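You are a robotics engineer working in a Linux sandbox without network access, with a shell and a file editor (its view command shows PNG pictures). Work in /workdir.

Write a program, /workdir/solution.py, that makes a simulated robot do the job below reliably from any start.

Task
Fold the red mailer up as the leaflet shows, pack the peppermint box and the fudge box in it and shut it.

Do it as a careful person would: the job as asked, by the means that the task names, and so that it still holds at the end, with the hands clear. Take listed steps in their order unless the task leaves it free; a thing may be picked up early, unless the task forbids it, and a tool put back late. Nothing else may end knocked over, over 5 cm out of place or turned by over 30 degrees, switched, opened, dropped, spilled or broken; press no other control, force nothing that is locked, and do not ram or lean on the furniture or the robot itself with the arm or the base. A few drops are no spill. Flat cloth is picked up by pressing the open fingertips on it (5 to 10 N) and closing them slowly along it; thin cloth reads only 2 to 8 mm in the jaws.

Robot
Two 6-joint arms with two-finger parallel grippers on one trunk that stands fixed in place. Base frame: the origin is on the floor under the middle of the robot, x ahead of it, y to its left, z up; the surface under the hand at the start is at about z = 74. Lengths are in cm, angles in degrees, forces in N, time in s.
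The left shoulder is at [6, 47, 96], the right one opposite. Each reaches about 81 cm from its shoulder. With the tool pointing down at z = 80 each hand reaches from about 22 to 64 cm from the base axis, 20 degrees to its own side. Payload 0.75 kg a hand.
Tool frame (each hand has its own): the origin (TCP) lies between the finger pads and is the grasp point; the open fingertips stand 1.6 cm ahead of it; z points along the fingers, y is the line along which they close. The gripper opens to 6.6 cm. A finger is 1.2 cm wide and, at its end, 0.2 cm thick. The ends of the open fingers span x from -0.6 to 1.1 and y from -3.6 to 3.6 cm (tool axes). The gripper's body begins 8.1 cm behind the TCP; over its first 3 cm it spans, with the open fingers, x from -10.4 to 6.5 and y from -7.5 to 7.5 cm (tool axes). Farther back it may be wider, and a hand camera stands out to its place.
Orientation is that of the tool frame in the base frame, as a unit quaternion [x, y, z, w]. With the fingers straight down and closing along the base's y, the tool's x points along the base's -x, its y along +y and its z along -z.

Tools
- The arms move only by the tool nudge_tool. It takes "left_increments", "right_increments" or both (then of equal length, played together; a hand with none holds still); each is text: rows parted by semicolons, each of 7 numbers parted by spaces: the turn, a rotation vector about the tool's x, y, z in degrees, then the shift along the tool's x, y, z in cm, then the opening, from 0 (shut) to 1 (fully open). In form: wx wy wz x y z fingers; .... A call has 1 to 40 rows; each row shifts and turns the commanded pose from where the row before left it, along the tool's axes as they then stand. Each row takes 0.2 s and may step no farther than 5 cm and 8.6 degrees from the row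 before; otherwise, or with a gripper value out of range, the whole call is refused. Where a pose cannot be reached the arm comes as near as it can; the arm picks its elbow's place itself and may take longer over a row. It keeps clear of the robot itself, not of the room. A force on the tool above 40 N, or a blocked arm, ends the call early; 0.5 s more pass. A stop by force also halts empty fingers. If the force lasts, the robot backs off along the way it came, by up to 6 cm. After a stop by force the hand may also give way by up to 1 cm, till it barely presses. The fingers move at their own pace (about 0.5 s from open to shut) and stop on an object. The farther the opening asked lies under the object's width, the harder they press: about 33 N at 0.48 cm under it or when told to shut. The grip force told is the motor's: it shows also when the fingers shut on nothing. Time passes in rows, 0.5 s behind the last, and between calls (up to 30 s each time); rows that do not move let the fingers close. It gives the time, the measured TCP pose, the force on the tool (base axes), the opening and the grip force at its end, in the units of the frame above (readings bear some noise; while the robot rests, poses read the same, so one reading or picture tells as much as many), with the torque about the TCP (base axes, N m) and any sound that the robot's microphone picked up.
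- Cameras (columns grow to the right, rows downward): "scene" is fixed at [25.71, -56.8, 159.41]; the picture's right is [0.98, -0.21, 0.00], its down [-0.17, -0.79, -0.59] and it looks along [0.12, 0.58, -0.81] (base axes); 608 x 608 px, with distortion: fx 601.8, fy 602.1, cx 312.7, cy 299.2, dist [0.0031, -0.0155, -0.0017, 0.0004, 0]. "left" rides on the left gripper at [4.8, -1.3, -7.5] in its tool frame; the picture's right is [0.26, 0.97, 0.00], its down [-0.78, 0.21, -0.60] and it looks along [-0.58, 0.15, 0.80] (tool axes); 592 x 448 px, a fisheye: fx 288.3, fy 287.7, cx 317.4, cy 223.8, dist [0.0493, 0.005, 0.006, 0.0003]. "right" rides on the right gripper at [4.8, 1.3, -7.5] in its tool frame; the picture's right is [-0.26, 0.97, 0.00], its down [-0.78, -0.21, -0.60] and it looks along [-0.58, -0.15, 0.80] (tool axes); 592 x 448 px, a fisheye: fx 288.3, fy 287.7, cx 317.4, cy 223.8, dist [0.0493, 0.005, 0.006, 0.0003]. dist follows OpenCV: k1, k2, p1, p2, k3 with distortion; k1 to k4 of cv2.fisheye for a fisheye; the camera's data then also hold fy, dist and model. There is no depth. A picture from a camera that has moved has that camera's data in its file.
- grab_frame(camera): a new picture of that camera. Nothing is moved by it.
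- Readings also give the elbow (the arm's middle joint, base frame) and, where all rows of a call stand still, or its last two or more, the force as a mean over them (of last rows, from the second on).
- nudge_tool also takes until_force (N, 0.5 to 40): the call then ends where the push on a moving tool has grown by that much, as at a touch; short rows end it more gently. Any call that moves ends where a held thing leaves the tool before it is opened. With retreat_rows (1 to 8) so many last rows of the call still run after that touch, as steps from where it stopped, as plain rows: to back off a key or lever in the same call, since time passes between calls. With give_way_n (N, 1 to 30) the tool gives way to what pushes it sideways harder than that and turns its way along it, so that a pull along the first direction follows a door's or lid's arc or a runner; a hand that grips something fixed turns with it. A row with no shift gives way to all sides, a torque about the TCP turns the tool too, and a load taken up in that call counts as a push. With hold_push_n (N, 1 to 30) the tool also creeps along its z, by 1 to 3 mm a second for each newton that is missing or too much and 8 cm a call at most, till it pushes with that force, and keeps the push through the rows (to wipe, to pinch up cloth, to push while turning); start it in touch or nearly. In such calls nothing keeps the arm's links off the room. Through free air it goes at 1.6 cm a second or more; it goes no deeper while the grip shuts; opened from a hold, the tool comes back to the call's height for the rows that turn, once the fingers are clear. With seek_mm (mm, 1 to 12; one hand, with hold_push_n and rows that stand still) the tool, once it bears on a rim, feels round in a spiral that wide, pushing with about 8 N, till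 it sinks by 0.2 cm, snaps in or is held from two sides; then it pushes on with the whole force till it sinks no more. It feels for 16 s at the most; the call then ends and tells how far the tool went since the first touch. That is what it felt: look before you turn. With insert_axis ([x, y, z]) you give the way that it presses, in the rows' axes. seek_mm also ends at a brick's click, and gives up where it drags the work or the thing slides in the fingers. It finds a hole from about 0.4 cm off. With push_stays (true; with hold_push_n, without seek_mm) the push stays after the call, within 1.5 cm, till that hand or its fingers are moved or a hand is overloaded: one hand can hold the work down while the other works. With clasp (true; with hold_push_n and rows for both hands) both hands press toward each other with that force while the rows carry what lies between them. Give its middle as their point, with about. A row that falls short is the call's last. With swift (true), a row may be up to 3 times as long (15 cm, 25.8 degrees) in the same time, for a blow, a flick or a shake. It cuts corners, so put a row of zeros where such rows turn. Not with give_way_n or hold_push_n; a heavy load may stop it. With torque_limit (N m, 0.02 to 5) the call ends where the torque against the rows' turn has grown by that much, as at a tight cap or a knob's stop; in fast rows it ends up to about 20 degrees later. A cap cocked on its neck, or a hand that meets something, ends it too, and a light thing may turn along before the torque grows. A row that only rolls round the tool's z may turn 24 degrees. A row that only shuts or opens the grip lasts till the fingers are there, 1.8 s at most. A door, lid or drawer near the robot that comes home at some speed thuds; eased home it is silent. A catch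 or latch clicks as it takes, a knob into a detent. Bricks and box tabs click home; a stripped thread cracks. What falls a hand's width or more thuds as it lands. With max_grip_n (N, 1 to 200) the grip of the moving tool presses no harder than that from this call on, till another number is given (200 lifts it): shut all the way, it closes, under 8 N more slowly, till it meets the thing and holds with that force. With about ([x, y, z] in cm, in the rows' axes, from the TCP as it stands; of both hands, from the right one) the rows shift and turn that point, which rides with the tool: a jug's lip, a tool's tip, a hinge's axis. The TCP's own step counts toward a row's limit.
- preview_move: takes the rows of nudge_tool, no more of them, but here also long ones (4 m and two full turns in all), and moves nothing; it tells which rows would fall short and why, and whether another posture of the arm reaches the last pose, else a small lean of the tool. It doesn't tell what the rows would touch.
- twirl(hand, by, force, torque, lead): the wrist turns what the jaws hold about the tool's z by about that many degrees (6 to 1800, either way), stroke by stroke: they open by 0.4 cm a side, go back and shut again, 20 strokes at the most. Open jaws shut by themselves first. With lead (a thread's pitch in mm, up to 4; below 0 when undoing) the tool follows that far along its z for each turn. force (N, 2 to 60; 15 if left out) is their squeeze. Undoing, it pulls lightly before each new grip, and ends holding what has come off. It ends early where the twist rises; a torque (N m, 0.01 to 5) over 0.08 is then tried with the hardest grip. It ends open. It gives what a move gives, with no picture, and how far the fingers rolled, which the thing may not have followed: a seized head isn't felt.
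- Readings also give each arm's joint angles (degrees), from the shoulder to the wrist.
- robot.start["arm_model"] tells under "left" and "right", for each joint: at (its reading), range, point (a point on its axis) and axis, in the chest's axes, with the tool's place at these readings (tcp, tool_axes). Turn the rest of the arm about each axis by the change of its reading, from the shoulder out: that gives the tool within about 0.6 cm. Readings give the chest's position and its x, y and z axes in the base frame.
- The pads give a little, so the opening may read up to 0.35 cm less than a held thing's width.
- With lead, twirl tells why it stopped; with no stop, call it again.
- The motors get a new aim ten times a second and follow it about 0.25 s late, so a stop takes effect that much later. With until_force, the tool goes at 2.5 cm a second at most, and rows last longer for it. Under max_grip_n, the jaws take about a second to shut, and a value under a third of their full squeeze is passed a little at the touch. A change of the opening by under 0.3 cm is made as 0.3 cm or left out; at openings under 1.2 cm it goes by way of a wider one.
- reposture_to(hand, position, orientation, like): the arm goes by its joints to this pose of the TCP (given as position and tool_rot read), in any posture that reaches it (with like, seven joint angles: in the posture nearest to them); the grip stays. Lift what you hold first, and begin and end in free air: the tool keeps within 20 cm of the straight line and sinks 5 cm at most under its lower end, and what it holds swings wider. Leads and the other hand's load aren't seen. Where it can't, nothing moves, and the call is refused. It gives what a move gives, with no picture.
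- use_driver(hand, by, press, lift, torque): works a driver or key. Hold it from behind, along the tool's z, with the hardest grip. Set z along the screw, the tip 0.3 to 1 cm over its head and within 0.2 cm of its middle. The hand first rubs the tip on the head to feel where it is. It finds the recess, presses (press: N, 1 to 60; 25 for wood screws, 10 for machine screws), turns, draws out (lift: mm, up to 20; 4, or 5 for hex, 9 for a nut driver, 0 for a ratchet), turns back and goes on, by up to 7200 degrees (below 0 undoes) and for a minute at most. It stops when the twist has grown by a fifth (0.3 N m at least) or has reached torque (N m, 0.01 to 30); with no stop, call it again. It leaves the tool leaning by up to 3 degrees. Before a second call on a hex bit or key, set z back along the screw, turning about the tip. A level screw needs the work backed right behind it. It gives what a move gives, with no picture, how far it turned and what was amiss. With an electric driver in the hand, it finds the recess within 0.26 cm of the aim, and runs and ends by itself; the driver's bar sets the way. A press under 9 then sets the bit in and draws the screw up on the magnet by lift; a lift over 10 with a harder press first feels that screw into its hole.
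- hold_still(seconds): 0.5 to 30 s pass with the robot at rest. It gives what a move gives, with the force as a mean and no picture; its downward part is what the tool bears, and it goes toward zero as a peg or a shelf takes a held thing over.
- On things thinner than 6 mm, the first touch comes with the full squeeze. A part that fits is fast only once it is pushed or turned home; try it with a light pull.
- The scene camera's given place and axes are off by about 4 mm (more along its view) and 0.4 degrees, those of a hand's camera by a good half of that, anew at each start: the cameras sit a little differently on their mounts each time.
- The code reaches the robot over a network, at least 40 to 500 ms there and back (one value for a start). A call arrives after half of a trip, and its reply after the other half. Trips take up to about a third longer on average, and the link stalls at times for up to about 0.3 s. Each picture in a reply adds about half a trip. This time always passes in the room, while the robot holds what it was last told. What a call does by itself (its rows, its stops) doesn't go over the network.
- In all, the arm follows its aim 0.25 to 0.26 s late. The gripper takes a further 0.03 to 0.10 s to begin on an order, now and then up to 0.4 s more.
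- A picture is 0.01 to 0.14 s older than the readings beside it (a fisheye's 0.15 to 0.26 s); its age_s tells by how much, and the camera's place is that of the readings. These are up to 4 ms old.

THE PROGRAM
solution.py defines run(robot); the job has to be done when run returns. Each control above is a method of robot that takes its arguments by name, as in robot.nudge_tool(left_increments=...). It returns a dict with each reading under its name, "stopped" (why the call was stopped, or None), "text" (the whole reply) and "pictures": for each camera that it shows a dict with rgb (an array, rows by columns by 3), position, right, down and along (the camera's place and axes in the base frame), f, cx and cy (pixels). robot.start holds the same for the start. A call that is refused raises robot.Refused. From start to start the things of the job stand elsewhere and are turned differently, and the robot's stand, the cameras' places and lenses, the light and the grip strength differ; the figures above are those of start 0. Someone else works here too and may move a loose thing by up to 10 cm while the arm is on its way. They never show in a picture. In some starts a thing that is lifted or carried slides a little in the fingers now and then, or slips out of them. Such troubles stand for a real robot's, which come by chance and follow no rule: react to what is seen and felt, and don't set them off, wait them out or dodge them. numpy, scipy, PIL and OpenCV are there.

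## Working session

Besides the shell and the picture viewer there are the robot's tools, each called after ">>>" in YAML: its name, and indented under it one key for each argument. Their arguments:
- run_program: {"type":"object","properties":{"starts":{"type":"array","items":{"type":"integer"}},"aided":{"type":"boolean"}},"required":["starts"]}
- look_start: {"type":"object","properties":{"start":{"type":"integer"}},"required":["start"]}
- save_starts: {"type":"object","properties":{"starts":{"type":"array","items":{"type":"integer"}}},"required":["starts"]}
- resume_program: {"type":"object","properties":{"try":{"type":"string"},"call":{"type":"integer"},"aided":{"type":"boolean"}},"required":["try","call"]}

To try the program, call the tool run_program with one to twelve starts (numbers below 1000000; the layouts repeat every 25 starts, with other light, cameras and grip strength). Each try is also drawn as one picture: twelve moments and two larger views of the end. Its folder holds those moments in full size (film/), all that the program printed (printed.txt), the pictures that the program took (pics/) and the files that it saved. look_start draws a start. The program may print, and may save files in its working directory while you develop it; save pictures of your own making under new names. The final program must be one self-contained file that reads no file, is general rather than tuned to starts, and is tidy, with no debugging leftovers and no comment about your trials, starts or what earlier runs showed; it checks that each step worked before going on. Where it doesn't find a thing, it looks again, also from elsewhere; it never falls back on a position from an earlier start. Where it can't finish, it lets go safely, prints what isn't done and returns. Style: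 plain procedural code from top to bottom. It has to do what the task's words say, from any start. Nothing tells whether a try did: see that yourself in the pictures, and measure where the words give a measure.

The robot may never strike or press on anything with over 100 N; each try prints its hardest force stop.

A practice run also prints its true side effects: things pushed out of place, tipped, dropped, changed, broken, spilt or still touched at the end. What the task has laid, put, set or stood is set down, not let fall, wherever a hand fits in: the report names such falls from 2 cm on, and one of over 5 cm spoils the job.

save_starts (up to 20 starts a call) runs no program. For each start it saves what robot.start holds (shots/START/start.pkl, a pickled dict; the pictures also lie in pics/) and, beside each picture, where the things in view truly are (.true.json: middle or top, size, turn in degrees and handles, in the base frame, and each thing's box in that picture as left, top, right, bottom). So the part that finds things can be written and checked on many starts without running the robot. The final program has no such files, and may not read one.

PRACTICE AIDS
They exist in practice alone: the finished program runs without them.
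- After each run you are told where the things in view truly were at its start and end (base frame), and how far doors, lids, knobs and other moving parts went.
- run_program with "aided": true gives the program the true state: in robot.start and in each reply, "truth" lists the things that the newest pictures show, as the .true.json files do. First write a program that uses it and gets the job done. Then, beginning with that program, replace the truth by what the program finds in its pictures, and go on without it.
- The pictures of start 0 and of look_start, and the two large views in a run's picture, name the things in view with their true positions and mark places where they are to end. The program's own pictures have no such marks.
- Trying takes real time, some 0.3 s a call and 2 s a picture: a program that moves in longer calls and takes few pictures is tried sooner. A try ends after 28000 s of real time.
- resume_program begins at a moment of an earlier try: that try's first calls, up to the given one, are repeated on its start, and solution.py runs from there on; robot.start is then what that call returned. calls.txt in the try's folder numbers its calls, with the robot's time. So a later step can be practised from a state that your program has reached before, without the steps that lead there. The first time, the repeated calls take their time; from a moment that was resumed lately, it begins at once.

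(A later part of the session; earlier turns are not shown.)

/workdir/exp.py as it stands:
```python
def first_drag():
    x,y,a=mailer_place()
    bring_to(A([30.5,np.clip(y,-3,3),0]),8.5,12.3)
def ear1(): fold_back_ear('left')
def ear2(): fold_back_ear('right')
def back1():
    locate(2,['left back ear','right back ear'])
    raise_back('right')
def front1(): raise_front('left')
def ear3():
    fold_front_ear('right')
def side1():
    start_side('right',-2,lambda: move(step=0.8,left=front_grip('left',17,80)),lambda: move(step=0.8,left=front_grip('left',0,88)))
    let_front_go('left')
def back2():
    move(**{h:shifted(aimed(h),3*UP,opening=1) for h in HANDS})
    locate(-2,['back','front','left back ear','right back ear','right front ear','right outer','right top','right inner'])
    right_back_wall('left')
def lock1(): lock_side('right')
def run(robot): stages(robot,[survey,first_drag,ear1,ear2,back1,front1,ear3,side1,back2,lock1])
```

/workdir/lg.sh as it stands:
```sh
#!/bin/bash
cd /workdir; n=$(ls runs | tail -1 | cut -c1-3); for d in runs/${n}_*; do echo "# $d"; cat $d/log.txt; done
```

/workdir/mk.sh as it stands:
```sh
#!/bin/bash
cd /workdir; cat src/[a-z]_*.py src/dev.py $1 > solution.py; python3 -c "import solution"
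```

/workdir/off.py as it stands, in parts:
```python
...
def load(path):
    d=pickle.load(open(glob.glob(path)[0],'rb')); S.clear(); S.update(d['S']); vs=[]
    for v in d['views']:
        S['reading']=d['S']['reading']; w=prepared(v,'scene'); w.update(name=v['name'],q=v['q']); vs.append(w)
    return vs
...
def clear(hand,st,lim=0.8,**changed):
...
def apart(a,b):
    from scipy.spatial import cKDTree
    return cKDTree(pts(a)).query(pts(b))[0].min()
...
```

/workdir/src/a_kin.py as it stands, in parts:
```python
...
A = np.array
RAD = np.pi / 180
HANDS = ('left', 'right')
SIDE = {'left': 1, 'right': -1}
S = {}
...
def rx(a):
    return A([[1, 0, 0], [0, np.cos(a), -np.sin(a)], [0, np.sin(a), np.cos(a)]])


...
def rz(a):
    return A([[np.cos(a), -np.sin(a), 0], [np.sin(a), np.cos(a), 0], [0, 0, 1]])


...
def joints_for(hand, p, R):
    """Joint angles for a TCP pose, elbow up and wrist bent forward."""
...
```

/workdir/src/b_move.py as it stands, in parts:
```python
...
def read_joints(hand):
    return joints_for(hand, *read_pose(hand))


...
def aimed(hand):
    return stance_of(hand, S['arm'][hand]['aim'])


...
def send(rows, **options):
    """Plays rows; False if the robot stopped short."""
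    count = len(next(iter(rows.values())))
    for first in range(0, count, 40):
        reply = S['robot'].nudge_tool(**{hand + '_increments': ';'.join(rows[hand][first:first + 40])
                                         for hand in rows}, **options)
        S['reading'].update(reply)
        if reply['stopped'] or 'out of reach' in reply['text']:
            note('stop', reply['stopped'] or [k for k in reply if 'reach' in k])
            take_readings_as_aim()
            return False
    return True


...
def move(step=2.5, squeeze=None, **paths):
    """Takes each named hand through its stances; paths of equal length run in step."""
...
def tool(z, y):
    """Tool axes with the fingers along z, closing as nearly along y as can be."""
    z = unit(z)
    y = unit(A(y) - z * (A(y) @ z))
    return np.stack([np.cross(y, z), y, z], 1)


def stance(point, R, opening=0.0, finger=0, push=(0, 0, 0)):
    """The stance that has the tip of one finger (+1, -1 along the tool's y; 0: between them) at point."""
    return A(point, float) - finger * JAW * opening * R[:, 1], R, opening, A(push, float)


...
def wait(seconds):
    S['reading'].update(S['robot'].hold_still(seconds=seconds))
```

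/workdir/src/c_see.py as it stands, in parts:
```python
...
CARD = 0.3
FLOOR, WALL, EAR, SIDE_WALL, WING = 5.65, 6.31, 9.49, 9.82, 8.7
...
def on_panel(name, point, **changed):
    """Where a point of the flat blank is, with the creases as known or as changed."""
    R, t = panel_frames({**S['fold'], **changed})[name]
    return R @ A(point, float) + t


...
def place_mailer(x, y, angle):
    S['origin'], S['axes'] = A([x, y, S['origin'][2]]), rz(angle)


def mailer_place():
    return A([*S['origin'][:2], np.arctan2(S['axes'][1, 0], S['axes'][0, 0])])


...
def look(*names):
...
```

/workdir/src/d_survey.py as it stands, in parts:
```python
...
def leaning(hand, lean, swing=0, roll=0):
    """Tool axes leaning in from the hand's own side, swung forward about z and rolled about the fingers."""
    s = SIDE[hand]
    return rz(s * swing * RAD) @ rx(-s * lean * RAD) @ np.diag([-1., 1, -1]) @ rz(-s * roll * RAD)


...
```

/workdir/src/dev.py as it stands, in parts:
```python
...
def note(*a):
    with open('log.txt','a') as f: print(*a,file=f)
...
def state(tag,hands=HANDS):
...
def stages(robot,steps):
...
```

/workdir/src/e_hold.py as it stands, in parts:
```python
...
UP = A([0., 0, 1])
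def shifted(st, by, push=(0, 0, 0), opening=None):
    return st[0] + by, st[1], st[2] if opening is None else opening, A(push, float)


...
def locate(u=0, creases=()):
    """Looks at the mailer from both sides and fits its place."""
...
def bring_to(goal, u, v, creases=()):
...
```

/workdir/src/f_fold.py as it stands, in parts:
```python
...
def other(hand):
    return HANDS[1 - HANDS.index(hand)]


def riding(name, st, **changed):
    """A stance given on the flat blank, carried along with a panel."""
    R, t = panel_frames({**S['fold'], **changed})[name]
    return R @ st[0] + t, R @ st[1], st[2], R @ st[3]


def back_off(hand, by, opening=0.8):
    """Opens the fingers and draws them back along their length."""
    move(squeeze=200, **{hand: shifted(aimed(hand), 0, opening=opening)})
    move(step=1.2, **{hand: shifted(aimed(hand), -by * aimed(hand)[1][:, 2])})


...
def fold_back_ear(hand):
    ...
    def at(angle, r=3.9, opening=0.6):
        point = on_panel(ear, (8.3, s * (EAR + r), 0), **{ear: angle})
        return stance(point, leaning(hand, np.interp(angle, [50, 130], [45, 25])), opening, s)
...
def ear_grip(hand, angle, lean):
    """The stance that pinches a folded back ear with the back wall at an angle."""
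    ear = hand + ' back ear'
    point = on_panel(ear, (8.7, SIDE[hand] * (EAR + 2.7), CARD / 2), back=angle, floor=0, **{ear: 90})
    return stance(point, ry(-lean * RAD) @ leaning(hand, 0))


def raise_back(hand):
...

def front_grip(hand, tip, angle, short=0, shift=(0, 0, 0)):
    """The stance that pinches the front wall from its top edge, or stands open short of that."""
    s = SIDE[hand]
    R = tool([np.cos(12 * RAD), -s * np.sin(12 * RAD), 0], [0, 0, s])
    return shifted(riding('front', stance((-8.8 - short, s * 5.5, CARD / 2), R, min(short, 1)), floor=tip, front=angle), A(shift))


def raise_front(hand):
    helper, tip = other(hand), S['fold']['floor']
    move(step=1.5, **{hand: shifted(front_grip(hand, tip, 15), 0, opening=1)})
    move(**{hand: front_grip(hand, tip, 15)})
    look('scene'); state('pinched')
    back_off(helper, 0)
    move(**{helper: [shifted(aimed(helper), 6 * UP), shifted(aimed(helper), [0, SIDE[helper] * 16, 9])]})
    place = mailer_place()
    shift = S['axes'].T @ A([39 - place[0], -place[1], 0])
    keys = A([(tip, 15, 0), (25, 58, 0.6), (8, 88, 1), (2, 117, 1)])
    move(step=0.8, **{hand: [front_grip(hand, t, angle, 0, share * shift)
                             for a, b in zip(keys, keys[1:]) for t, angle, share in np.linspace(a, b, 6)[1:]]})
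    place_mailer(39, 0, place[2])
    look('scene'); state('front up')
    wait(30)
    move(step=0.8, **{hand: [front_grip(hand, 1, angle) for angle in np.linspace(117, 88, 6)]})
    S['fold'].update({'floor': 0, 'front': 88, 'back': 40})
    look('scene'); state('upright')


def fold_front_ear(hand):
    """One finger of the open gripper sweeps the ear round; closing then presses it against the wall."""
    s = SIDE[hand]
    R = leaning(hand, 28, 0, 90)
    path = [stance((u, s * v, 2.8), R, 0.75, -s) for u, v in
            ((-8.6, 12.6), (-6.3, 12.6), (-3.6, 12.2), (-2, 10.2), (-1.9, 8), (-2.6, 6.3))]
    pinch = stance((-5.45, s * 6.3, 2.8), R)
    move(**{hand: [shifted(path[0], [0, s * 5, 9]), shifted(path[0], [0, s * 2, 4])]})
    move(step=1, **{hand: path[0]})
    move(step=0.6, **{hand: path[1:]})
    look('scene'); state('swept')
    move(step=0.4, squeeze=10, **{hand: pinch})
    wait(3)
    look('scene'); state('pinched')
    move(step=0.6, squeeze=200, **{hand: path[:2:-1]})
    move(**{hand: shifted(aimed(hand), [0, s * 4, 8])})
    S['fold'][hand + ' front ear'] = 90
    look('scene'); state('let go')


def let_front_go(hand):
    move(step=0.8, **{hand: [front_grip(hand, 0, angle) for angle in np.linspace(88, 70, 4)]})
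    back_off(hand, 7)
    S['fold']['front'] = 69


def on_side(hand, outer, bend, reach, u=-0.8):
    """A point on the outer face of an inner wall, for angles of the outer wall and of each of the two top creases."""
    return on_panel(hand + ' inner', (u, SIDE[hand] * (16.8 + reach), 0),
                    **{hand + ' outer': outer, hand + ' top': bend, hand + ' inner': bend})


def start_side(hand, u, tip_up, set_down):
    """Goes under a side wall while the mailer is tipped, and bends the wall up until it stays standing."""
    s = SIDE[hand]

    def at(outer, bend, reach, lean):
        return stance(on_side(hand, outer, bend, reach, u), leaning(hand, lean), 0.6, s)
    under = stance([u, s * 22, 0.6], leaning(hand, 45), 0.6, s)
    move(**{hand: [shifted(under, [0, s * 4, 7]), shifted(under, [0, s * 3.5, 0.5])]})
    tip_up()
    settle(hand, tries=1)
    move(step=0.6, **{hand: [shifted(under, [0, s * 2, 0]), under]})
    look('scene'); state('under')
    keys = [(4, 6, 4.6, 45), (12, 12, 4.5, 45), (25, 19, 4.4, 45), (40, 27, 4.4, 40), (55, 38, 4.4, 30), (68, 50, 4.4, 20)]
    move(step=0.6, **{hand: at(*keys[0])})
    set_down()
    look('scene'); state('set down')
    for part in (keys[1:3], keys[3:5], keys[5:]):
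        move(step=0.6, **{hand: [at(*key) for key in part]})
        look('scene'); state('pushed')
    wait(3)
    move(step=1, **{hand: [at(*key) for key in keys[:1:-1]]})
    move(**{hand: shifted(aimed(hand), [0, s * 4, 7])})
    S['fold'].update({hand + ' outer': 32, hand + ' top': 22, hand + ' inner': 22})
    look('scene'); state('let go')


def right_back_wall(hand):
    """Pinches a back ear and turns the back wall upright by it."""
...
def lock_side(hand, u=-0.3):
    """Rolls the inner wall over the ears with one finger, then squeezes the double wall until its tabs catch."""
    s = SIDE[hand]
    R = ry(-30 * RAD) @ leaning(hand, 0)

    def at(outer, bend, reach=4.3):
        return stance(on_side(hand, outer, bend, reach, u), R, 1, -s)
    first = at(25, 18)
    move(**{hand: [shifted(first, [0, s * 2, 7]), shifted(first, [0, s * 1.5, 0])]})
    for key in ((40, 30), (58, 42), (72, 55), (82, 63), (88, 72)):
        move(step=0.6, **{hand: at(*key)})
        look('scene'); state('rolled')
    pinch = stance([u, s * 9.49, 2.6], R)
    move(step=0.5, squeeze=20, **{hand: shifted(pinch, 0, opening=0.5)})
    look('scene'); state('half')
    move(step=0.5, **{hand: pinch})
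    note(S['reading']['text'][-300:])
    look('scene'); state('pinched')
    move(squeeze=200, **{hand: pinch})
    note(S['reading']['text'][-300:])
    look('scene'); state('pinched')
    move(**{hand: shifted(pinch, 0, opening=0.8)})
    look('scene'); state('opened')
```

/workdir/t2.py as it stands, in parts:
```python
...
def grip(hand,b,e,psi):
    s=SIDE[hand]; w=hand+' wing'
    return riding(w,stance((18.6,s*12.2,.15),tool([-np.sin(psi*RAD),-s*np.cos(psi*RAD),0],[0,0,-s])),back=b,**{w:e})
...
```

```bash
cd /workdir && python3 - <<'E'
s=open('src/b_move.py').read()
s=s.replace("""        S['reading'].update(reply)
        if reply['stopped']""","""        S['reading'].update(reply)
        note_call(reply, rows)
        if reply['stopped']""")
open('src/b_move.py','w').write(s)
s=open('src/dev.py').read()
s+='''STD=set(['clock','stopped','text','pictures','truth','chest position','chest axes'])
def note_call(reply,rows):
    odd={k:v for k,v in reply.items() if k not in STD and not any(k.startswith(h+'_') or k.startswith(h+' joints allow') for h in HANDS)}
    with open('calls_log.txt','a') as f:
        print(S['robot'].n,'%.0f'%reply['clock'],{h[0]:len(r) for h,r in rows.items()},*[np.round((joints_for(h,*S['arm'][h]['sent'])-read_joints(h))/RAD,1) for h in HANDS],odd or '',file=f)
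    if odd: note('ODD',S['robot'].n,odd)
'''
open('src/dev.py','w').write(s)
s=open('src/f_fold.py').read()
s=s.replace("stance((-8.8 - short, s * 5.5, CARD / 2)","stance((-9.5 - short, s * 5.5, CARD / 2)")
s=s.replace("""    wait(30)
    move(step=0.8, **{hand: [front_grip(hand, 1, angle) for angle in np.linspace(117, 88, 6)]})
""","""    grip = front_grip(hand, 0, 117)

    def pushing(angle):
        return stance(on_panel('front', (-9.5, SIDE[hand] * 5.5, 0), floor=0, front=angle), grip[1], 0.45, -SIDE[hand])
    move(step=0.3, **{hand: grip})
    move(step=0.15, **{hand: pushing(119)})
    look('scene'); state('opened')
    move(step=0.2, **{hand: [pushing(angle) for angle in np.linspace(124, 151, 7)]})
    look('scene'); state('pressed')
    wait(30)
    look('scene'); state('pressed')
    move(step=0.2, **{hand: [pushing(angle) for angle in np.linspace(146, 119, 7)]})
    move(step=0.15, **{hand: grip})
    look('scene'); state('pinched again')
    move(step=0.8, **{hand: [front_grip(hand, 0, angle) for angle in np.linspace(117, 88, 6)]})
""")
s=s.replace("""    move(step=0.8, **{hand: [front_grip(hand, 0, angle) for angle in np.linspace(88, 70, 4)]})
    back_off(hand, 7)
    S['fold']['front'] = 69""","""    back_off(hand, 7)
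    S['fold']['front'] = 86""")
s=s.replace("""    first = at(25, 18)
    move(**{hand: [shifted(first, [0, s * 2, 7]), shifted(first, [0, s * 1.5, 0])]})
    for key in ((40, 30), (58, 42), (72, 55), (82, 63), (88, 72)):""","""    first = at(45, 5)
    move(**{hand: [shifted(first, [0, s * 2, 7]), shifted(first, [0, s * 1.5, 0])]})
    for key in ((60, 7), (75, 9), (88, 12), (90, 25), (90, 38), (90, 50), (90, 62), (90, 73)):""")
s=s.replace("""    note(S['reading']['text'][-300:])
""","")
s=s.replace("""    keys = [(4, 6, 4.6, 45), (12, 12, 4.5, 45), (25, 19, 4.4, 45), (40, 27, 4.4, 40), (55, 38, 4.4, 30), (68, 50, 4.4, 20)]""",
"""    keys = [(8, 4, 4.6, 45), (20, 5, 4.5, 45), (35, 7, 4.4, 45), (55, 8, 4.4, 40), (75, 9, 4.4, 30), (88, 16, 4.4, 20)]""")
s=s.replace("{hand + ' outer': 32, hand + ' top': 22, hand + ' inner': 22}","{hand + ' outer': 48, hand + ' top': 5, hand + ' inner': 3}")
s=s.replace("for key in keys[:1:-1]]})","for key in keys[:1:-1]]})")
open('src/f_fold.py','w').write(s)
E
./mk.sh exp.py; cat > t.py <<'E'
from off import *
d=pickle.load(open(sorted(glob.glob('runs/035_start7/ck_*.pkl'))[0],'rb')); S.update(d['S']); print(d['name'])
S['fold'].update({'left back ear':88,'right back ear':88,'back':40})
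g=front_grip('left',0,117); print(g[1][:,1])
for a in (119,135,149):
    st=stance(on_panel('front', (-9.5, 5.5, 0), floor=0, front=a), g[1], 0.45, 1)
    print(a,clear('left',st,front=a))
E
python3 t.py
```

```text
front1
[ 0.89  0.   -0.45]
119 F -0.1(f+1 d2.8); q[45, 47, 73, 30, 72, -51]
135 F -0.1(f+1 d2.5); q[44, 49, 71, 29, 72, -52]
149 F -0.1(f+1 d1.8); q[44, 50, 69, 29, 73, -52]
```

>>> resume_program:
  try: "033_start7"
  call: 127
  aided: true

```text
start 7: the program ran to its end; ended at 478 s after 121 calls; force stops 0; side effects: post box left back ear is still touched; picture: runs/038_start7/film.png
truly, at the start (base frame, cm): red mailer middle [35.3, -4.2, 74.1], turned -81.0 degrees; peppermint box middle [45.3, 26.8, 74.8], turned -57.0 degrees; red mailer inside top [35.7, -4.2, 74.3], turned -81.0 degrees; fudge box middle [53.4, -30.3, 74.9], turned 10.0 degrees; red mailer right wall top middle [38.0, -20.5, 74.1], turned to 0.0 degrees (shut 90.0, open 0.0); red mailer right inner wall middle [38.6, -23.9, 74.1], turned to 0.0 degrees (shut 90.0, open 0.0); red mailer right outer wall middle [37.4, -17.1, 74.1], turned to -0.0 degrees (shut 90.0, open 0.0); red mailer right front ear middle [28.7, -17.5, 74.1], turned to -0.0 degrees (shut 90.0, open 0.0); red mailer right back ear middle [45.8, -14.7, 74.1], turned to 0.0 degrees (shut 90.0, open 0.0); red mailer left front ear middle [24.8, 6.2, 74.1], turned to -0.0 degrees (shut 90.0, open 0.0); red mailer left wall top middle [32.6, 12.0, 74.1], turned to 0.0 degrees (shut 90.0, open 0.0); red mailer left outer wall middle [33.2, 8.6, 74.1], turned to -0.0 degrees (shut 90.0, open 0.0); red mailer left inner wall middle [32.0, 15.4, 74.1], turned to 0.0 degrees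 (shut 90.0, open 0.0); red mailer front wall middle [26.6, -5.7, 74.1], turned to 0.0 degrees (shut 90.0, open 0.0); red mailer left back ear middle [41.9, 9.0, 74.1], turned to 0.0 degrees (shut 90.0, open 0.0); red mailer back wall middle [44.0, -2.8, 74.1], turned to -0.0 degrees (shut 90.0, open 0.0)
truly, at the end (base frame, cm): red mailer middle [39.4, -1.6, 74.2], turned -83.0 degrees; peppermint box middle [46.8, 28.0, 74.8], turned -45.0 degrees; red mailer inside top [39.8, -1.5, 74.3], turned -83.0 degrees; fudge box middle [53.4, -30.3, 74.9], turned 10.0 degrees; red mailer left back ear middle [44.6, 8.7, 78.0], turned to 89.6 degrees (shut 90.0, open 0.0); red mailer right outer wall middle [41.0, -14.5, 74.3], turned to 3.4 degrees (shut 90.0, open 0.0); red mailer right back ear middle [47.0, -10.2, 78.0], turned to 89.5 degrees (shut 90.0, open 0.0); red mailer left outer wall middle [37.7, 11.3, 74.2], turned to 0.7 degrees (shut 90.0, open 0.0); red mailer right front ear middle [35.1, -13.7, 77.5], turned to 38.1 degrees (shut 90.0, open 0.0); red mailer right wall top middle [41.4, -17.8, 74.8], turned to 37.9 degrees (shut 90.0, open 0.0); red mailer left wall top middle [37.3, 14.8, 74.2], turned to 0.0 degrees (shut 90.0, open 0.0); red mailer right inner wall middle [41.8, -20.4, 77.0], turned to -0.3 degrees (shut 90.0, open 0.0); red mailer left front ear middle [30.9, 9.4, 76.8], turned to 0.1 degrees (shut 90.0, open 0.0); red mailer back wall middle [47.4, -0.6, 76.1], turned to 38.5 degrees (shut 90.0, open 0.0); red mailer front wall middle [32.3, -2.5, 76.9], turned to 61.5 degrees (shut 90.0, open 0.0); red mailer left inner wall middle [36.9, 18.2, 74.3], turned to -0.0 degrees (shut 90.0, open 0.0)
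truly, parts that move: red mailer right wall top turns from 90 (shut) to 0 (open) degrees: 0 at the start, -1.4 to 43.1 on the way, 37.9 at the end; red mailer right inner wall turns from 90 (shut) to 0 (open) degrees: 0 at the start, -1.2 to 13 on the way, -0.3 at the end; red mailer right outer wall turns from 90 (shut) to 0 (open) degrees: -0 at the start, -5.3 to 17 on the way, 3.4 at the end; red mailer right front ear turns from 90 (shut) to 0 (open) degrees: -0 at the start, -0 to 70.7 on the way, 38.1 at the end; red mailer right back ear turns from 90 (shut) to 0 (open) degrees: 0 at the start, 0 to 89.7 on the way, 89.5 at the end; red mailer left front ear turns from 90 (shut) to 0 (open) degrees: -0 at the start, -0 to 0.2 on the way, 0.1 at the end; red mailer left wall top turns from 90 (shut) to 0 (open) degrees: 0 at the start, 0 to 0 on the way, 0 at the end; red mailer left outer wall turns from 90 (shut) to 0 (open) degrees: -0 at the start, -0 to 2.3 on the way, 0.7 at the end
```

```bash
cd /workdir && ./lg.sh; head -24 runs/038_start7/calls_log.txt
```

```text
# runs/038_start7
pinched M(1.7,0.2,4.2,y1,t42) B=39 F=10 L=3 rbe=90 |l -4.9,5.5,10.8 e0.4,0.0,0.3 f11 w0.21 |r 9.0,-9.2,2.7 e0.3,0.3,-0.1 f18 w0.18 
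front up M(0.3,-0.0,0.5,y-0,t3) B=40 F=115 lbe=88 rbe=90 |l -3.7,5.5,4.0 e0.1,-0.0,0.1 f21 w0.18 |r 0.7,-27.2,11.5 e0.5,0.2,-0.3 f12 
opened M(4.9,0.4,0.2,y4,t0) B=39 F=76 lbe=88 rbe=90 |l -2.7,5.5,2.8 e-0.1,-0.0,-0.1 f21 |r 0.8,-27.2,11.6 e0.5,0.2,-0.3 f9 
pressed M(6.2,0.4,0.1,y5,t0) B=39 F=85 lbe=88 rbe=90 |l -1.1,5.4,1.5 e-0.1,-0.1,0.0 f20 |r 0.8,-27.2,11.6 e0.5,0.1,-0.2 f8 
pressed M(6.3,0.4,0.1,y5,t0) B=39 F=86 lbe=88 rbe=90 |l -1.0,5.4,1.3 e0.0,-0.1,-0.2 f5 |r 0.8,-27.2,11.9 e0.6,0.1,0.1 f3 
pinched again M(1.6,0.1,1.5,y1,t13) B=39 F=103 lbe=88 rbe=90 |l -3.8,5.5,3.4 e0.1,0.0,-0.2 f21 w0.18 |r 0.8,-27.2,12.0 e0.6,0.1,0.1 f3 
upright M(-0.1,-0.1,1.8,y-0,t15) B=39 F=72 lbe=88 lo=1 rbe=90 |l -5.7,5.5,3.9 e0.1,-0.0,-0.1 f14 w0.18 |r 0.9,-27.2,12.0 e0.6,0.1,0.2 f3 
== front1 done, call 155, t=333 M(-0.2,-0.1,1.8,y-0,t15) B=39 F=72 lbe=88 lo=1 rbe=90 |l -5.7,5.5,4.0 e0.1,-0.0,-0.0 f13 w0.18 |r 0.9,-27.2,12.0 e0.6,0.1,0.2 f2 
swept M(2.1,3.3,1.7,y17,t12) B=38 F=78 lbe=88 rbe=90 rfe=53 ro=3 |l -4.9,6.8,3.8 e0.9,1.3,-0.2 f10 w0.49 |r -3.3,-8.0,2.2 e1.8,-1.7,-0.6 f31 
pinched M(1.1,2.1,1.7,y5,t11) B=37 F=77 lbe=88 rbe=90 rfe=71 ro=3 |l -4.9,7.1,3.8 e0.9,1.6,-0.2 f13 w0.21 |r -4.1,-8.4,1.9 e1.3,-2.1,-0.9 f18 
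let go M(-0.2,0.3,1.8,y1,t17) B=38 F=71 lbe=88 rbe=90 rfe=38 |l -5.7,5.6,4.2 e0.1,0.1,0.2 f5 w0.18 |r -4.2,-14.2,10.9 e0.2,0.0,0.1 f14 
== ear3 done, call 169, t=361 M(-0.2,0.2,1.8,y1,t17) B=38 F=71 lbe=88 rbe=90 rfe=38 |l -5.7,5.6,4.2 e0.1,0.1,0.2 f5 w0.18 |r -4.2,-14.2,10.9 e0.2,-0.0,0.1 f11 
under M(0.3,0.3,3.6,y-0,t28) B=37 F=69 lbe=88 rbe=90 rfe=38 ri=2 ro=-5 rt=1 |l -4.6,5.7,7.0 e0.0,0.2,-0.3 f14 w0.18 |r -0.9,-20.5,2.4 e1.1,0.1,0.4 f11 
set down M(-0.2,0.1,1.6,y-0,t15) B=37 F=73 lbe=88 rbe=90 rfe=38 ri=3 ro=6 rt=3 |l -5.7,5.5,3.9 e0.1,-0.0,-0.1 f14 w0.18 |r -1.2,-19.7,4.1 e0.8,0.1,0.4 f9 
pushed M(-0.3,0.0,1.7,y-1,t15) B=37 F=72 lbe=88 rbe=90 rfe=39 ri=13 ro=17 rt=22 |l -5.7,5.6,3.8 e0.0,0.1,-0.2 f8 w0.18 |r -1.2,-17.2,9.1 e0.8,-0.1,0.3 f10 
pushed M(-0.2,0.1,1.9,y-0,t15) B=37 F=73 lbe=88 lo=2 rbe=90 rfe=38 ro=3 rt=43 |l -5.7,5.6,3.9 e0.0,0.1,-0.1 f7 w0.18 |r -1.6,-9.7,12.4 e0.4,-0.0,0.1 f16 
pushed M(-0.2,0.1,1.9,y-0,t15) B=37 F=73 lbe=88 lo=2 rbe=90 rfe=38 ro=3 rt=43 |l -5.7,5.6,3.9 e0.1,0.1,-0.1 f6 w0.18 |r -1.5,-6.0,11.8 e0.5,-0.0,0.2 f17 
let go M(-0.2,0.1,1.9,y-0,t15) B=37 F=72 lbe=88 lo=2 rbe=90 rfe=38 ro=3 rt=38 |l -5.7,5.6,4.0 e0.0,0.1,0.0 f5 w0.18 |r -1.3,-20.8,16.3 e0.7,0.2,0.5 f8 
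== side1 done, call 196, t=409 M(0.5,0.1,3.5,y-0,t36) B=36 F=62 lbe=88 rbe=90 rfe=38 ro=3 rt=38 |l -6.0,7.1,10.7 e0.0,0.2,-0.1 f17 |r -1.1,-20.9,16.5 e0.9,0.2,0.6 f6 
located 0.54 place [40.36 -0.8   7.22] F=89 B=54 lbe=103 rfe=90 rbe=106 ro=39 rt=5 ri=3
    M(-0.7,1.0,3.5,y-4,t36) B=36 F=62 lbe=88 rbe=90 rfe=38 ro=3 rt=38 
ear pinched M(-0.5,-0.0,3.5,y-2,t36) B=36 F=62 lbe=91 lo=2 rfe=38 ro=3 rt=38 |l 5.3,9.6,3.8 e0.0,0.1,-0.4 f9 w0.18 |r -2.9,-11.6,14.3 e1.2,0.3,0.3 f7 
back upright M(-1.1,-0.7,0.2,y-0,t0) B=37 F=62 lbe=90 rbe=90 rfe=38 ro=3 |l 3.0,9.2,3.6 e0.1,-0.3,0.5 f8 w0.18 |r -2.9,-11.6,14.3 e1.3,0.3,0.3 f4 
== back2 done, call 210, t=433 M(-1.1,-0.7,0.2,y-0,t0) B=37 F=62 lbe=90 rbe=90 rfe=38 ro=3 |l 3.0,9.2,3.6 e0.1,-0.3,0.4 f8 w0.18 |r -2.9,-11.6,14.3 e1.3,0.3,0.3 f4 
rolled M(-1.1,-0.7,0.2,y-0,t0) B=38 lbe=90 rbe=90 rfe=38 ro=3 rt=38 |l 3.0,9.2,3.6 e0.1,-0.3,0.4 f8 w0.18 |r 0.1,-18.1,10.2 e0.4,-0.2,-0.1 f12 
rolled M(-1.1,-0.7,0.2,y-0,t0) B=38 lbe=90 rbe=90 rfe=38 ro=3 rt=38 |l 3.0,9.2,3.6 e0.1,-0.3,0.4 f8 w0.18 |r 0.1,-15.0,11.2 e0.4,-0.3,-0.1 f13 
rolled M(-1.1,-0.7,0.2,y-0,t0) B=38 lbe=90 rbe=90 rfe=38 ro=3 rt=38 |l 3.0,9.2,3.6 e0.1,-0.3,0.4 f8 w0.18 |r 0.1,-12.0,11.1 e0.4,-0.2,-0.1 f14 
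rolled M(-1.1,-0.7,0.2,y-0,t0) B=38 lbe=90 rbe=90 rfe=38 ro=3 rt=38 |l 3.0,9.2,3.6 e0.1,-0.3,0.4 f9 w0.18 |r 0.3,-9.9,9.9 e0.6,-0.3,-0.0 f14 
rolled M(-1.1,-0.7,0.2,y-0,t0) B=38 F=62 lbe=90 rbe=90 rfe=38 ro=3 rt=38 |l 3.0,9.2,3.6 e0.1,-0.3,0.4 f9 w0.18 |r 0.3,-8.3,8.2 e0.6,0.3,0.0 f14 
rolled M(-1.1,-0.7,0.2,y-0,t0) B=38 F=62 lbe=90 rbe=90 rfe=38 ro=3 rt=38 |l 3.0,9.2,3.6 e0.1,-0.3,0.4 f8 w0.18 |r 0.2,-8.0,6.4 e0.5,0.3,0.1 f13 
rolled M(-1.1,-0.7,0.2,y-0,t0) B=38 F=62 lbe=90 rbe=90 rfe=38 ro=3 rt=38 |l 3.0,9.2,3.6 e0.1,-0.3,0.4 f8 w0.18 |r -0.3,-8.8,4.3 e0.0,0.1,-0.2 f6 
rolled M(-1.1,-0.7,0.2,y-0,t0) B=38 F=62 lbe=90 rbe=90 rfe=38 ro=3 rt=38 |l 3.0,9.2,3.6 e0.1,-0.3,0.4 f8 w0.18 |r -0.4,-10.0,2.8 e-0.1,-0.0,-0.4 f6 
half M(-1.1,-0.7,0.2,y-0,t0) B=38 F=62 lbe=90 rbe=90 rfe=38 ro=3 rt=38 |l 3.0,9.2,3.6 e0.1,-0.3,0.4 f8 w0.18 |r 0.2,-9.0,2.7 e0.5,0.4,0.1 f9 
pinched M(-1.1,-0.7,0.2,y-0,t0) B=38 F=62 lbe=90 rbe=90 rfe=38 ro=3 rt=38 |l 3.0,9.2,3.6 e0.1,-0.3,0.4 f9 w0.18 |r 0.2,-9.0,2.7 e0.5,0.5,0.1 f6 
pinched M(-1.1,-0.7,0.2,y-0,t0) B=38 F=62 lbe=90 rbe=90 rfe=38 ro=3 rt=38 |l 3.0,9.2,3.6 e0.1,-0.3,0.4 f8 w0.18 |r 0.2,-9.0,2.7 e0.5,0.5,0.1 f7 
opened M(-1.1,-0.7,0.2,y-0,t0) B=38 F=62 lbe=90 rbe=90 rfe=38 ro=3 rt=38 |l 3.0,9.2,3.6 e0.1,-0.3,0.4 f7 w0.18 |r 0.2,-8.9,2.7 e0.5,0.6,0.1 f5 
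== lock1 done, call 248, t=478 M(-1.1,-0.7,0.2,y-0,t0) B=38 F=62 lbe=90 rbe=90 rfe=38 ro=3 rt=38 |l 3.0,9.2,3.6 e0.1,-0.3,0.4 f8 w0.18 |r 0.2,-8.9,2.7 e0.5,0.6,0.1 f4 
128 257 {'l': 6} [-0.3 -1.6  0.4  1.2 -0.7 -1.2] [ 0.4 -3.2  5.6 -0.9 -4.2 -0.2] 
129 258 {'l': 1} [-0.  -1.5  0.4  0.8 -0.6 -0.5] [ 0.4 -3.1  5.4 -1.1 -3.9 -0.1] 
132 262 {'r': 1} [-0.  -1.4  0.4  0.7 -0.8 -0.3] [ 0.4 -3.1  5.4 -1.1 -3.9 -0.1] 
133 263 {'r': 1} [ 0.  -1.3  0.3  0.9 -0.6 -0.5] [ 0.4 -3.1  5.4 -1.1 -3.9 -0.1] 
134 266 {'r': 11} [-0.  -1.2  0.3  0.8 -0.7 -0.4] [ 0.3 -5.1  5.2 -1.  -3.8  0.3] 
135 274 {'l': 35} [-0.2  0.8 -0.3  0.   0.2  0.3] [ 0.4 -4.9  4.9 -0.9 -3.8  0.4] 
138 276 {'l': 2} [ 0.2 -2.   1.1 -0.4 -0.6  0.2] [ 0.4 -4.8  4.9 -0.9 -3.8  0.4] 
139 279 {'l': 10} [-0.3  0.5 -0.1 -0.3  0.1 -0.3] [ 0.4 -4.7  4.8 -0.9 -3.7  0.3] 
142 284 {'l': 14} [-0.4  0.5  0.1 -0.4 -0.  -0.4] [ 0.5 -4.5  4.6 -0.9 -3.6  0.4] 
148 322 {'l': 14} [ 0.2 -2.2  1.1  0.2 -0.6 -0. ] [ 0.5 -4.   4.6 -0.9 -3.6  0.5] 
149 325 {'l': 10} [ 0.1 -2.   1.2  0.5 -0.8 -0.4] [ 0.5 -4.   4.6 -0.9 -3.6  0.5] 
152 330 {'l': 12} [ 0.2 -1.7  0.6 -0.1 -0.3  0.3] [ 0.5 -4.   4.7 -0.9 -3.7  0.5] 
156 339 {'r': 25} [ 0.1 -1.5  0.4  0.2 -0.3 -0.1] [ 1.5 -0.3  1.8  2.  -3.9 -2. ] 
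157 341 {'r': 5} [ 0.1 -1.4  0.4  0.1 -0.3 -0.2] [ 1.3  0.1  1.6  4.7 -3.7 -4.8] 
158 346 {'r': 22} [ 1.5 -1.3 -0.2  1.  -1.  -2.3] [ 3.5 -0.9  1.2  2.2 -3.4 -3.1] 
161 349 {'r': 1} [ 1.5 -1.4 -0.3  0.9 -1.3 -1.7] [ 3.6 -3.2  2.3  2.  -3.2 -2.8] 
165 357 {'r': 9} [ 0.6 -1.3 -0.   0.3 -0.3 -1.9] [ 0.  -2.7  3.2  2.2 -3.9 -2.6] 
166 358 {'r': 4} [ 0.2 -1.2  0.   0.  -0.1 -0.3] [ 0.9 -3.4  3.7  0.2 -3.6 -0.6] 
170 368 {'r': 30} [ 0.1 -1.   0.1  0.2 -0.1 -0.3] [-0.1 -0.6  1.9  2.7 -1.9 -4.3] 
171 370 {'l': 5} [-0.3  0.6 -0.6  0.3  0.5 -0.2] [-0.1 -0.7  2.   2.2 -1.9 -4.3] 
172 371 {'r': 1} [-0.3  0.6 -0.5  0.3  0.5 -0.2] [-0.2 -2.6  3.4  2.7 -2.3 -4.6] 
173 373 {'r': 7} [-0.2  0.5 -0.4  0.3  0.3  0.2] [ 0.3 -0.2  2.1  3.5 -1.7 -5.1] 
176 376 {'r': 4} [-0.1  0.4 -0.4  0.   0.2  0.4] [ 0.4 -2.7  2.2  3.1 -1.5 -4.7] 
177 378 {'l': 5} [ 0.2 -1.3  0.9 -0.2 -0.7  0.1] [ 0.4 -2.6  2.3  3.2 -1.5 -4.7] 
```

```bash
cd /workdir && cat runs/033_start7/log.txt | cut -c1-220; diff <(sed -n '/^def between/,/^def settle/p' runs/033_start7/solution.py) <(sed -n '/^def between/,/^def settle/p' solution.py); grep -n "back_off\|def raise_back" runs/033_start7/solution.py; sed -n 100,130p runs/033_start7/calls.txt | tr '\n' ';'
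```

```text
located 0.98 place [30.68 -2.35  3.31] lbe=92 rbe=106
    M(0.1,-0.2,0.2,y-0,t0) lbe=88 rbe=102 
pinched M(0.1,-0.3,0.1,y-0,t0) lbe=88 rbe=91 |l -4.4,2.9,0.4 e0.0,-0.0,-0.0 f11 |r 8.7,-9.6,2.5 e0.0,-0.1,-0.4 f12 w0.18 
raised M(-0.0,-0.4,0.2,y-0,t0) B=84 F=1 lbe=88 rbe=90 |l -4.5,2.8,0.4 e-0.1,-0.1,-0.0 f11 |r 3.7,-9.9,3.5 e0.5,-0.4,0.1 f5 w0.18 
back down M(0.1,-0.3,0.2,y-0,t1) B=43 F=1 lbe=88 rbe=91 |l -4.5,2.9,0.4 e-0.0,-0.1,-0.0 f11 |r 6.3,-9.7,4.0 e0.5,-0.2,-0.2 f15 w0.18 
tipped M(1.7,0.2,4.3,y1,t43) B=40 F=1 L=3 lbe=88 rbe=90 |l -10.6,4.2,13.8 e0.2,0.2,-0.1 f4 |r 9.0,-9.2,2.7 e0.3,0.2,-0.1 f26 w0.18 
== back1 done, call 127, t=255 M(1.7,0.2,4.3,y1,t43) B=40 F=1 L=3 lbe=88 rbe=90 |l -10.6,4.2,13.8 e0.2,0.2,-0.1 f2 |r 9.0,-9.2,2.7 e0.3,0.3,-0.1 f25 w0.18 
stop ['left hand out of reach, approached as far as the arm can']
stop ['left hand out of reach, approached as far as the arm can']
pinched M(1.8,0.1,4.3,y1,t43) B=40 F=1 L=3 rbe=90 |l -8.4,4.0,12.0 e0.0,0.0,-0.0 f4 w3.30 |r 9.0,-9.2,2.7 e0.0,-0.0,-0.0 f19 w0.18 
front up M(9.7,-0.6,0.2,y-21,t0) B=39 F=1 lbe=88 rbe=90 |l 2.1,6.5,2.9 e0.0,0.5,-0.7 f21 |r 8.8,-25.3,11.5 e-0.2,-0.1,-0.2 f11 
let go M(3.3,-2.6,0.2,y-21,t0) F=1 lbe=88 rbe=90 |l -9.4,5.2,8.5 e0.0,0.4,-0.5 f16 |r 2.4,-27.3,11.7 e-0.2,-0.1,-0.0 f6 
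== front1 done, call 145, t=291 M(3.3,-2.6,0.2,y-21,t0) F=1 lbe=88 rbe=90 |l -9.4,5.2,8.5 e0.0,0.4,-0.5 f14 |r 2.4,-27.3,11.7 e-0.2,-0.1,-0.0 f7 
located 0.46 place [37.48 -1.22 -7.  ] F=63 B=42 lbe=92 rbe=106
    M(3.0,-0.8,0.2,y-11,t0) B=39 F=1 rbe=90 
== loc2 done, call 151, t=299 M(3.0,-0.8,0.2,y-11,t0) B=39 F=1 rbe=90 |l -4.8,13.9,13.6 e0.1,0.3,-0.4 f14 |r -0.4,-12.2,14.1 e-0.2,-0.2,0.1 f13 
pushed M(3.1,-0.6,0.2,y-11,t0) B=39 F=1 lbe=88 rbe=90 |l -1.5,0.3,0.6 e-0.1,0.3,-0.6 f21 |r -0.2,-17.2,0.6 e0.1,0.1,-0.1 f15 
let go M(3.1,-0.6,0.2,y-11,t0) B=39 F=1 lbe=88 rbe=90 |l -8.2,0.4,11.7 e-0.2,0.4,-0.9 f8 |r -0.1,-17.1,0.6 e0.1,0.1,-0.0 f15 
== front2 done, call 167, t=360 M(3.1,-0.6,0.2,y-11,t0) B=39 F=1 lbe=88 rbe=90 |l -8.1,0.3,11.8 e-0.2,0.3,-0.8 f9 |r -0.1,-17.1,0.6 e0.1,0.1,-0.0 f14 
610:def back_off(hand, by, opening=0.8):
689:def raise_back(hand):
725:    back_off(helper, 0)
735:    back_off(hand, 6)
100 187.7 s nudge_tool;101 188.9 s hold_still;102 189.2 s grab_frame;103 189.6 s grab_frame;104 194.3 s nudge_tool;105 196.0 s nudge_tool;106 197.4 s nudge_tool;107 199.3 s nudge_tool;108 201.1 s nudge_tool;109 205.4 s nudge_tool;110 207.1 s nudge_tool;111 208.3 s nudge_tool;112 217.1 s nudge_tool;113 219.4 s nudge_tool;114 220.7 s hold_still;115 220.9 s grab_frame;116 226.8 s hold_still;117 233.8 s nudge_tool;118 235.0 s hold_still;119 235.3 s grab_frame;120 237.0 s nudge_tool;121 239.2 s nudge_tool;122 245.2 s nudge_tool;123 251.5 s nudge_tool;124 252.8 s hold_still;125 253.0 s grab_frame;126 253.4 s grab_frame;127 254.8 s hold_still;128 256.1 s nudge_tool;129 257.1 s nudge_tool;130 258.3 s hold_still;
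```

```bash
cd /workdir
python3 - <<'E'
s=open('src/f_fold.py').read()
i=s.index('def front_grip'); j=s.index('def fold_front_ear')
s=s[:i]+'''def carried(st, place):
    """A stance as it will be when the mailer has been taken to another place."""
    R = S['axes'].T @ rz(place[2])
    return S['axes'].T @ (A([*place[:2], S['origin'][2]]) - S['origin']) + R @ st[0], R @ st[1], st[2], R @ st[3]


def front_grip(hand, tip, angle, short=0):
    """The stance that pinches the front wall from its top edge, or stands open short of that."""
    s = SIDE[hand]
    R = tool([np.cos(4 * RAD), -s * np.sin(4 * RAD), 0], [0, 0, s])
    return riding('front', stance((-9.4 - short, s * 1.4, CARD / 2), R, min(short, 1)), floor=tip, front=angle)


def raise_front(hand):
    helper, tip = other(hand), S['fold']['floor']
    move(step=1.5, **{hand: shifted(front_grip(hand, tip, 15), 0, opening=1)})
    move(**{hand: front_grip(hand, tip, 15)})
    look('scene'); state('pinched')
    back_off(helper, 0)
    move(**{helper: [shifted(aimed(helper), 6 * UP), shifted(aimed(helper), [0, SIDE[helper] * 16, 9])]})

    def carry(*keys):
        move(step=0.6, **{hand: [carried(front_grip(hand, key[0], key[1]), key[2:])
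                                 for a, b in zip(keys, keys[1:]) for key in np.linspace(a, b, 6)[1:]]})
        place_mailer(*keys[-1][2:])
    near = (30.5, SIDE[hand] * 5, SIDE[hand] * 8 * RAD)
    carry((tip, 15, *mailer_place()), (25, 58, 32, *near[1:]), (8, 95, *near), (2, 125, *near))
    look('scene'); state('front up')
    carry((2, 125, *near), (1, 147, *near))
    look('scene'); state('pressed')
    wait(30)
    look('scene'); state('pressed')
    carry((1, 147, *near), (2, 105, *near), (2, 100, 39, 0, 0), (0, 88, 39, 0, 0))
    look('scene'); state('upright')
    back_off(hand, 7)
    S['fold'].update({'floor': 0, 'front': 86, 'back': 33})


'''+s[j:]
i=s.index('def let_front_go'); j=s.index('def on_side')
s=s[:i]+s[j:]
s=s.replace("def start_side(hand, u, tip_up, set_down):","def start_side(hand, u=-2):")
s=s.replace("""    tip_up()
""","""    helper, hinge = other(hand), A([0, -s * SIDE_WALL, 0])
    grip, roll = aimed(helper), rx(s * 5 * RAD)
    move(step=0.3, **{helper: (hinge + roll @ (grip[0] - hinge) + 0.2 * UP, roll @ grip[1], *grip[2:])})
""")
s=s.replace("""    set_down()
""","""    move(step=0.3, **{helper: grip})
""")
open('src/f_fold.py','w').write(s)
E
cat > exp.py <<'E'
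def first_drag():
    x,y,a=mailer_place()
    bring_to(A([30.5,np.clip(y,-3,3),0]),8.5,12.3)
def ear1(): fold_back_ear('left')
def ear2(): fold_back_ear('right')
def back1():
    locate(2,['left back ear','right back ear'])
    raise_back('right')
def front1(): raise_front('left')
def back2():
    move(**{h:shifted(aimed(h),3*UP,opening=1) for h in HANDS})
    locate(-2,['back','front','left back ear','right back ear'])
    right_back_wall('left')
def ear3(): fold_front_ear('right')
def side1(): start_side('right')
def lock1(): lock_side('right')
def run(robot): stages(robot,[survey,first_drag,ear1,ear2,back1,front1,back2,ear3,side1,lock1])
E
./mk.sh exp.py; cat > t.py <<'E'
from off import *
d=pickle.load(open(sorted(glob.glob('runs/035_start7/ck_*.pkl'))[0],'rb')); S.update(d['S']); print(d['name'])
S['fold'].update({'left back ear':88,'right back ear':88,'back':40})
place_mailer(30.5,5,8*RAD)
for F in (125,136,147): print(F,clear('left',front_grip('left',1,F),lim=1.2,front=F,floor=0))
place_mailer(39,0,0)
print(clear('left',front_grip('left',2,100),front=100))
S['fold'].update({'front':86,'back':90})
L=ear_grip('left',91,38); print(clear('left',L))
s=-1;R = leaning('right', 28, 0, 90)
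for u,v in ((-8.6, 12.6), (-3.6, 12.2), (-2, 10.2), (-1.9, 8), (-2.6, 6.3)):
    st=stance((u, s * v, 2.8), R, 0.75, -s); print(clear('right',st),apart(st,L))
st=stance((-5.45, s * 6.3, 2.8), R,.1); print(clear('right',st),apart(st,L))
E
python3 t.py
```

```text
front1
125 F -0.1(f+1 d2.5); q[49, 47, 79, 33, 75, -47]
136 F -0.1(f+1 d2.5); B 0.5(rail d9.7); L 0.5(rail d11.5); lbe 1.0(cam d10.2); q[45, 54, 71, 39, 85, -49]
147 F -0.1(f+1 d2.5); B -0.1(rail d12.1); L -0.1(body d22.0); T 0.8(body d22.0); lbe 0.7(cam d11.9); rbe 1.2(big d10.0); table 1.0(rail d9.7); q[43, 62, 62, 45, 96, -49]
F -0.1(f+1 d2.2); q[54, 51, 61, 13, 73, -40]
F 0.8(cam d9.0); L 0.6(big d10.0); T 0.6(big d10.0); lbe -0.1(f+1 d2.8); lw 0.8(big d10.0); q[59, 38, 99, -60, 38, 106]
q[48, 23, 126, 62, 21, 81] 13.830163475401761
q[43, 27, 117, 53, 26, 86] 12.753726121295362
rfe 0.7(f-1 d4.0); q[43, 30, 111, 48, 28, 92] 10.679028956825697
F 0.6(f-1 d4.0); rfe 0.6(f-1 d4.8); q[45, 32, 107, 45, 28, 97] 8.477598773978562
q[48, 33, 105, 43, 28, 101] 6.827988961379296
F -0.1(f-1 d4.8); rfe -0.1(f-1 d4.8); q[48, 32, 106, 44, 27, 101] 6.883972679182318
```

>>> resume_program:
  try: "032_start7"
  call: 99
  aided: true

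```text
start 7: the program ran to its end; ended at 336 s after 56 calls; force stops 0; side effects: none; picture: runs/039_start7/film.png
truly, at the start (base frame, cm): red mailer middle [35.3, -4.2, 74.1], turned -81.0 degrees; peppermint box middle [45.3, 26.8, 74.8], turned -57.0 degrees; red mailer inside top [35.7, -4.2, 74.3], turned -81.0 degrees; fudge box middle [53.4, -30.3, 74.9], turned 10.0 degrees; red mailer right wall top middle [38.0, -20.5, 74.1], turned to 0.0 degrees (shut 90.0, open 0.0); red mailer right inner wall middle [38.6, -23.9, 74.1], turned to 0.0 degrees (shut 90.0, open 0.0); red mailer right outer wall middle [37.4, -17.1, 74.1], turned to -0.0 degrees (shut 90.0, open 0.0); red mailer right front ear middle [28.7, -17.5, 74.1], turned to -0.0 degrees (shut 90.0, open 0.0); red mailer right back ear middle [45.8, -14.7, 74.1], turned to 0.0 degrees (shut 90.0, open 0.0); red mailer left front ear middle [24.8, 6.2, 74.1], turned to -0.0 degrees (shut 90.0, open 0.0); red mailer left wall top middle [32.6, 12.0, 74.1], turned to 0.0 degrees (shut 90.0, open 0.0); red mailer left outer wall middle [33.2, 8.6, 74.1], turned to -0.0 degrees (shut 90.0, open 0.0); red mailer left inner wall middle [32.0, 15.4, 74.1], turned to 0.0 degrees (shut 90.0, open 0.0); red mailer front wall middle [26.6, -5.7, 74.1], turned to 0.0 degrees (shut 90.0, open 0.0); red mailer left back ear middle [41.9, 9.0, 74.1], turned to 0.0 degrees (shut 90.0, open 0.0); red mailer back wall middle [44.0, -2.8, 74.1], turned to -0.0 degrees (shut 90.0, open 0.0)
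truly, at the end (base frame, cm): red mailer middle [36.9, -1.4, 74.2], turned -105.0 degrees; peppermint box middle [45.3, 26.8, 74.8], turned -57.0 degrees; red mailer inside top [37.3, -1.5, 74.3], turned -105.0 degrees; fudge box middle [53.4, -30.3, 74.9], turned 10.0 degrees; red mailer right back ear middle [40.4, -12.2, 78.0], turned to 90.7 degrees (shut 90.0, open 0.0); red mailer right lid wing middle [48.0, -15.9, 82.0], turned to 0.2 degrees (shut 90.0, open 0.0); red mailer right outer wall middle [33.5, -14.0, 74.2], turned to 0.1 degrees (shut 90.0, open 0.0); red mailer left outer wall middle [40.3, 11.1, 74.2], turned to -0.0 degrees (shut 90.0, open 0.0); red mailer left wall top middle [41.2, 14.5, 74.2], turned to 0.1 degrees (shut 90.0, open 0.0); red mailer left back ear middle [45.4, 6.1, 78.0], turned to 88.6 degrees (shut 90.0, open 0.0); red mailer left front ear middle [31.7, 12.4, 74.2], turned to 0.4 degrees (shut 90.0, open 0.0); red mailer right wall top middle [32.6, -17.3, 74.2], turned to -0.0 degrees (shut 90.0, open 0.0); red mailer left inner wall middle [42.1, 17.8, 74.2], turned to -0.0 degrees (shut 90.0, open 0.0); red mailer right inner wall middle [31.7, -20.7, 74.2], turned to -0.0 degrees (shut 90.0, open 0.0); red mailer right front ear middle [25.4, -10.7, 74.2], turned to 0.0 degrees (shut 90.0, open 0.0); red mailer back wall middle [44.6, -3.5, 76.3], turned to 41.5 degrees (shut 90.0, open 0.0)
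truly, parts that move: red mailer right wall top turns from 90 (shut) to 0 (open) degrees: 0 at the start, 0 to 0 on the way, -0 at the end; red mailer right inner wall turns from 90 (shut) to 0 (open) degrees: 0 at the start, 0 to 0 on the way, -0 at the end; red mailer right outer wall turns from 90 (shut) to 0 (open) degrees: -0 at the start, -0 to 5.7 on the way, 0.1 at the end; red mailer right front ear turns from 90 (shut) to 0 (open) degrees: -0 at the start, -0 to -0 on the way, 0 at the end; red mailer right back ear turns from 90 (shut) to 0 (open) degrees: 0 at the start, 0 to 102.2 on the way, 90.7 at the end; red mailer left front ear turns from 90 (shut) to 0 (open) degrees: -0 at the start, -0 to 0.4 on the way, 0.4 at the end; red mailer left wall top turns from 90 (shut) to 0 (open) degrees: 0 at the start, 0 to 0.1 on the way, 0.1 at the end; red mailer left outer wall turns from 90 (shut) to 0 (open) degrees: -0 at the start, -0 to 0.8 on the way, -0 at the end
```

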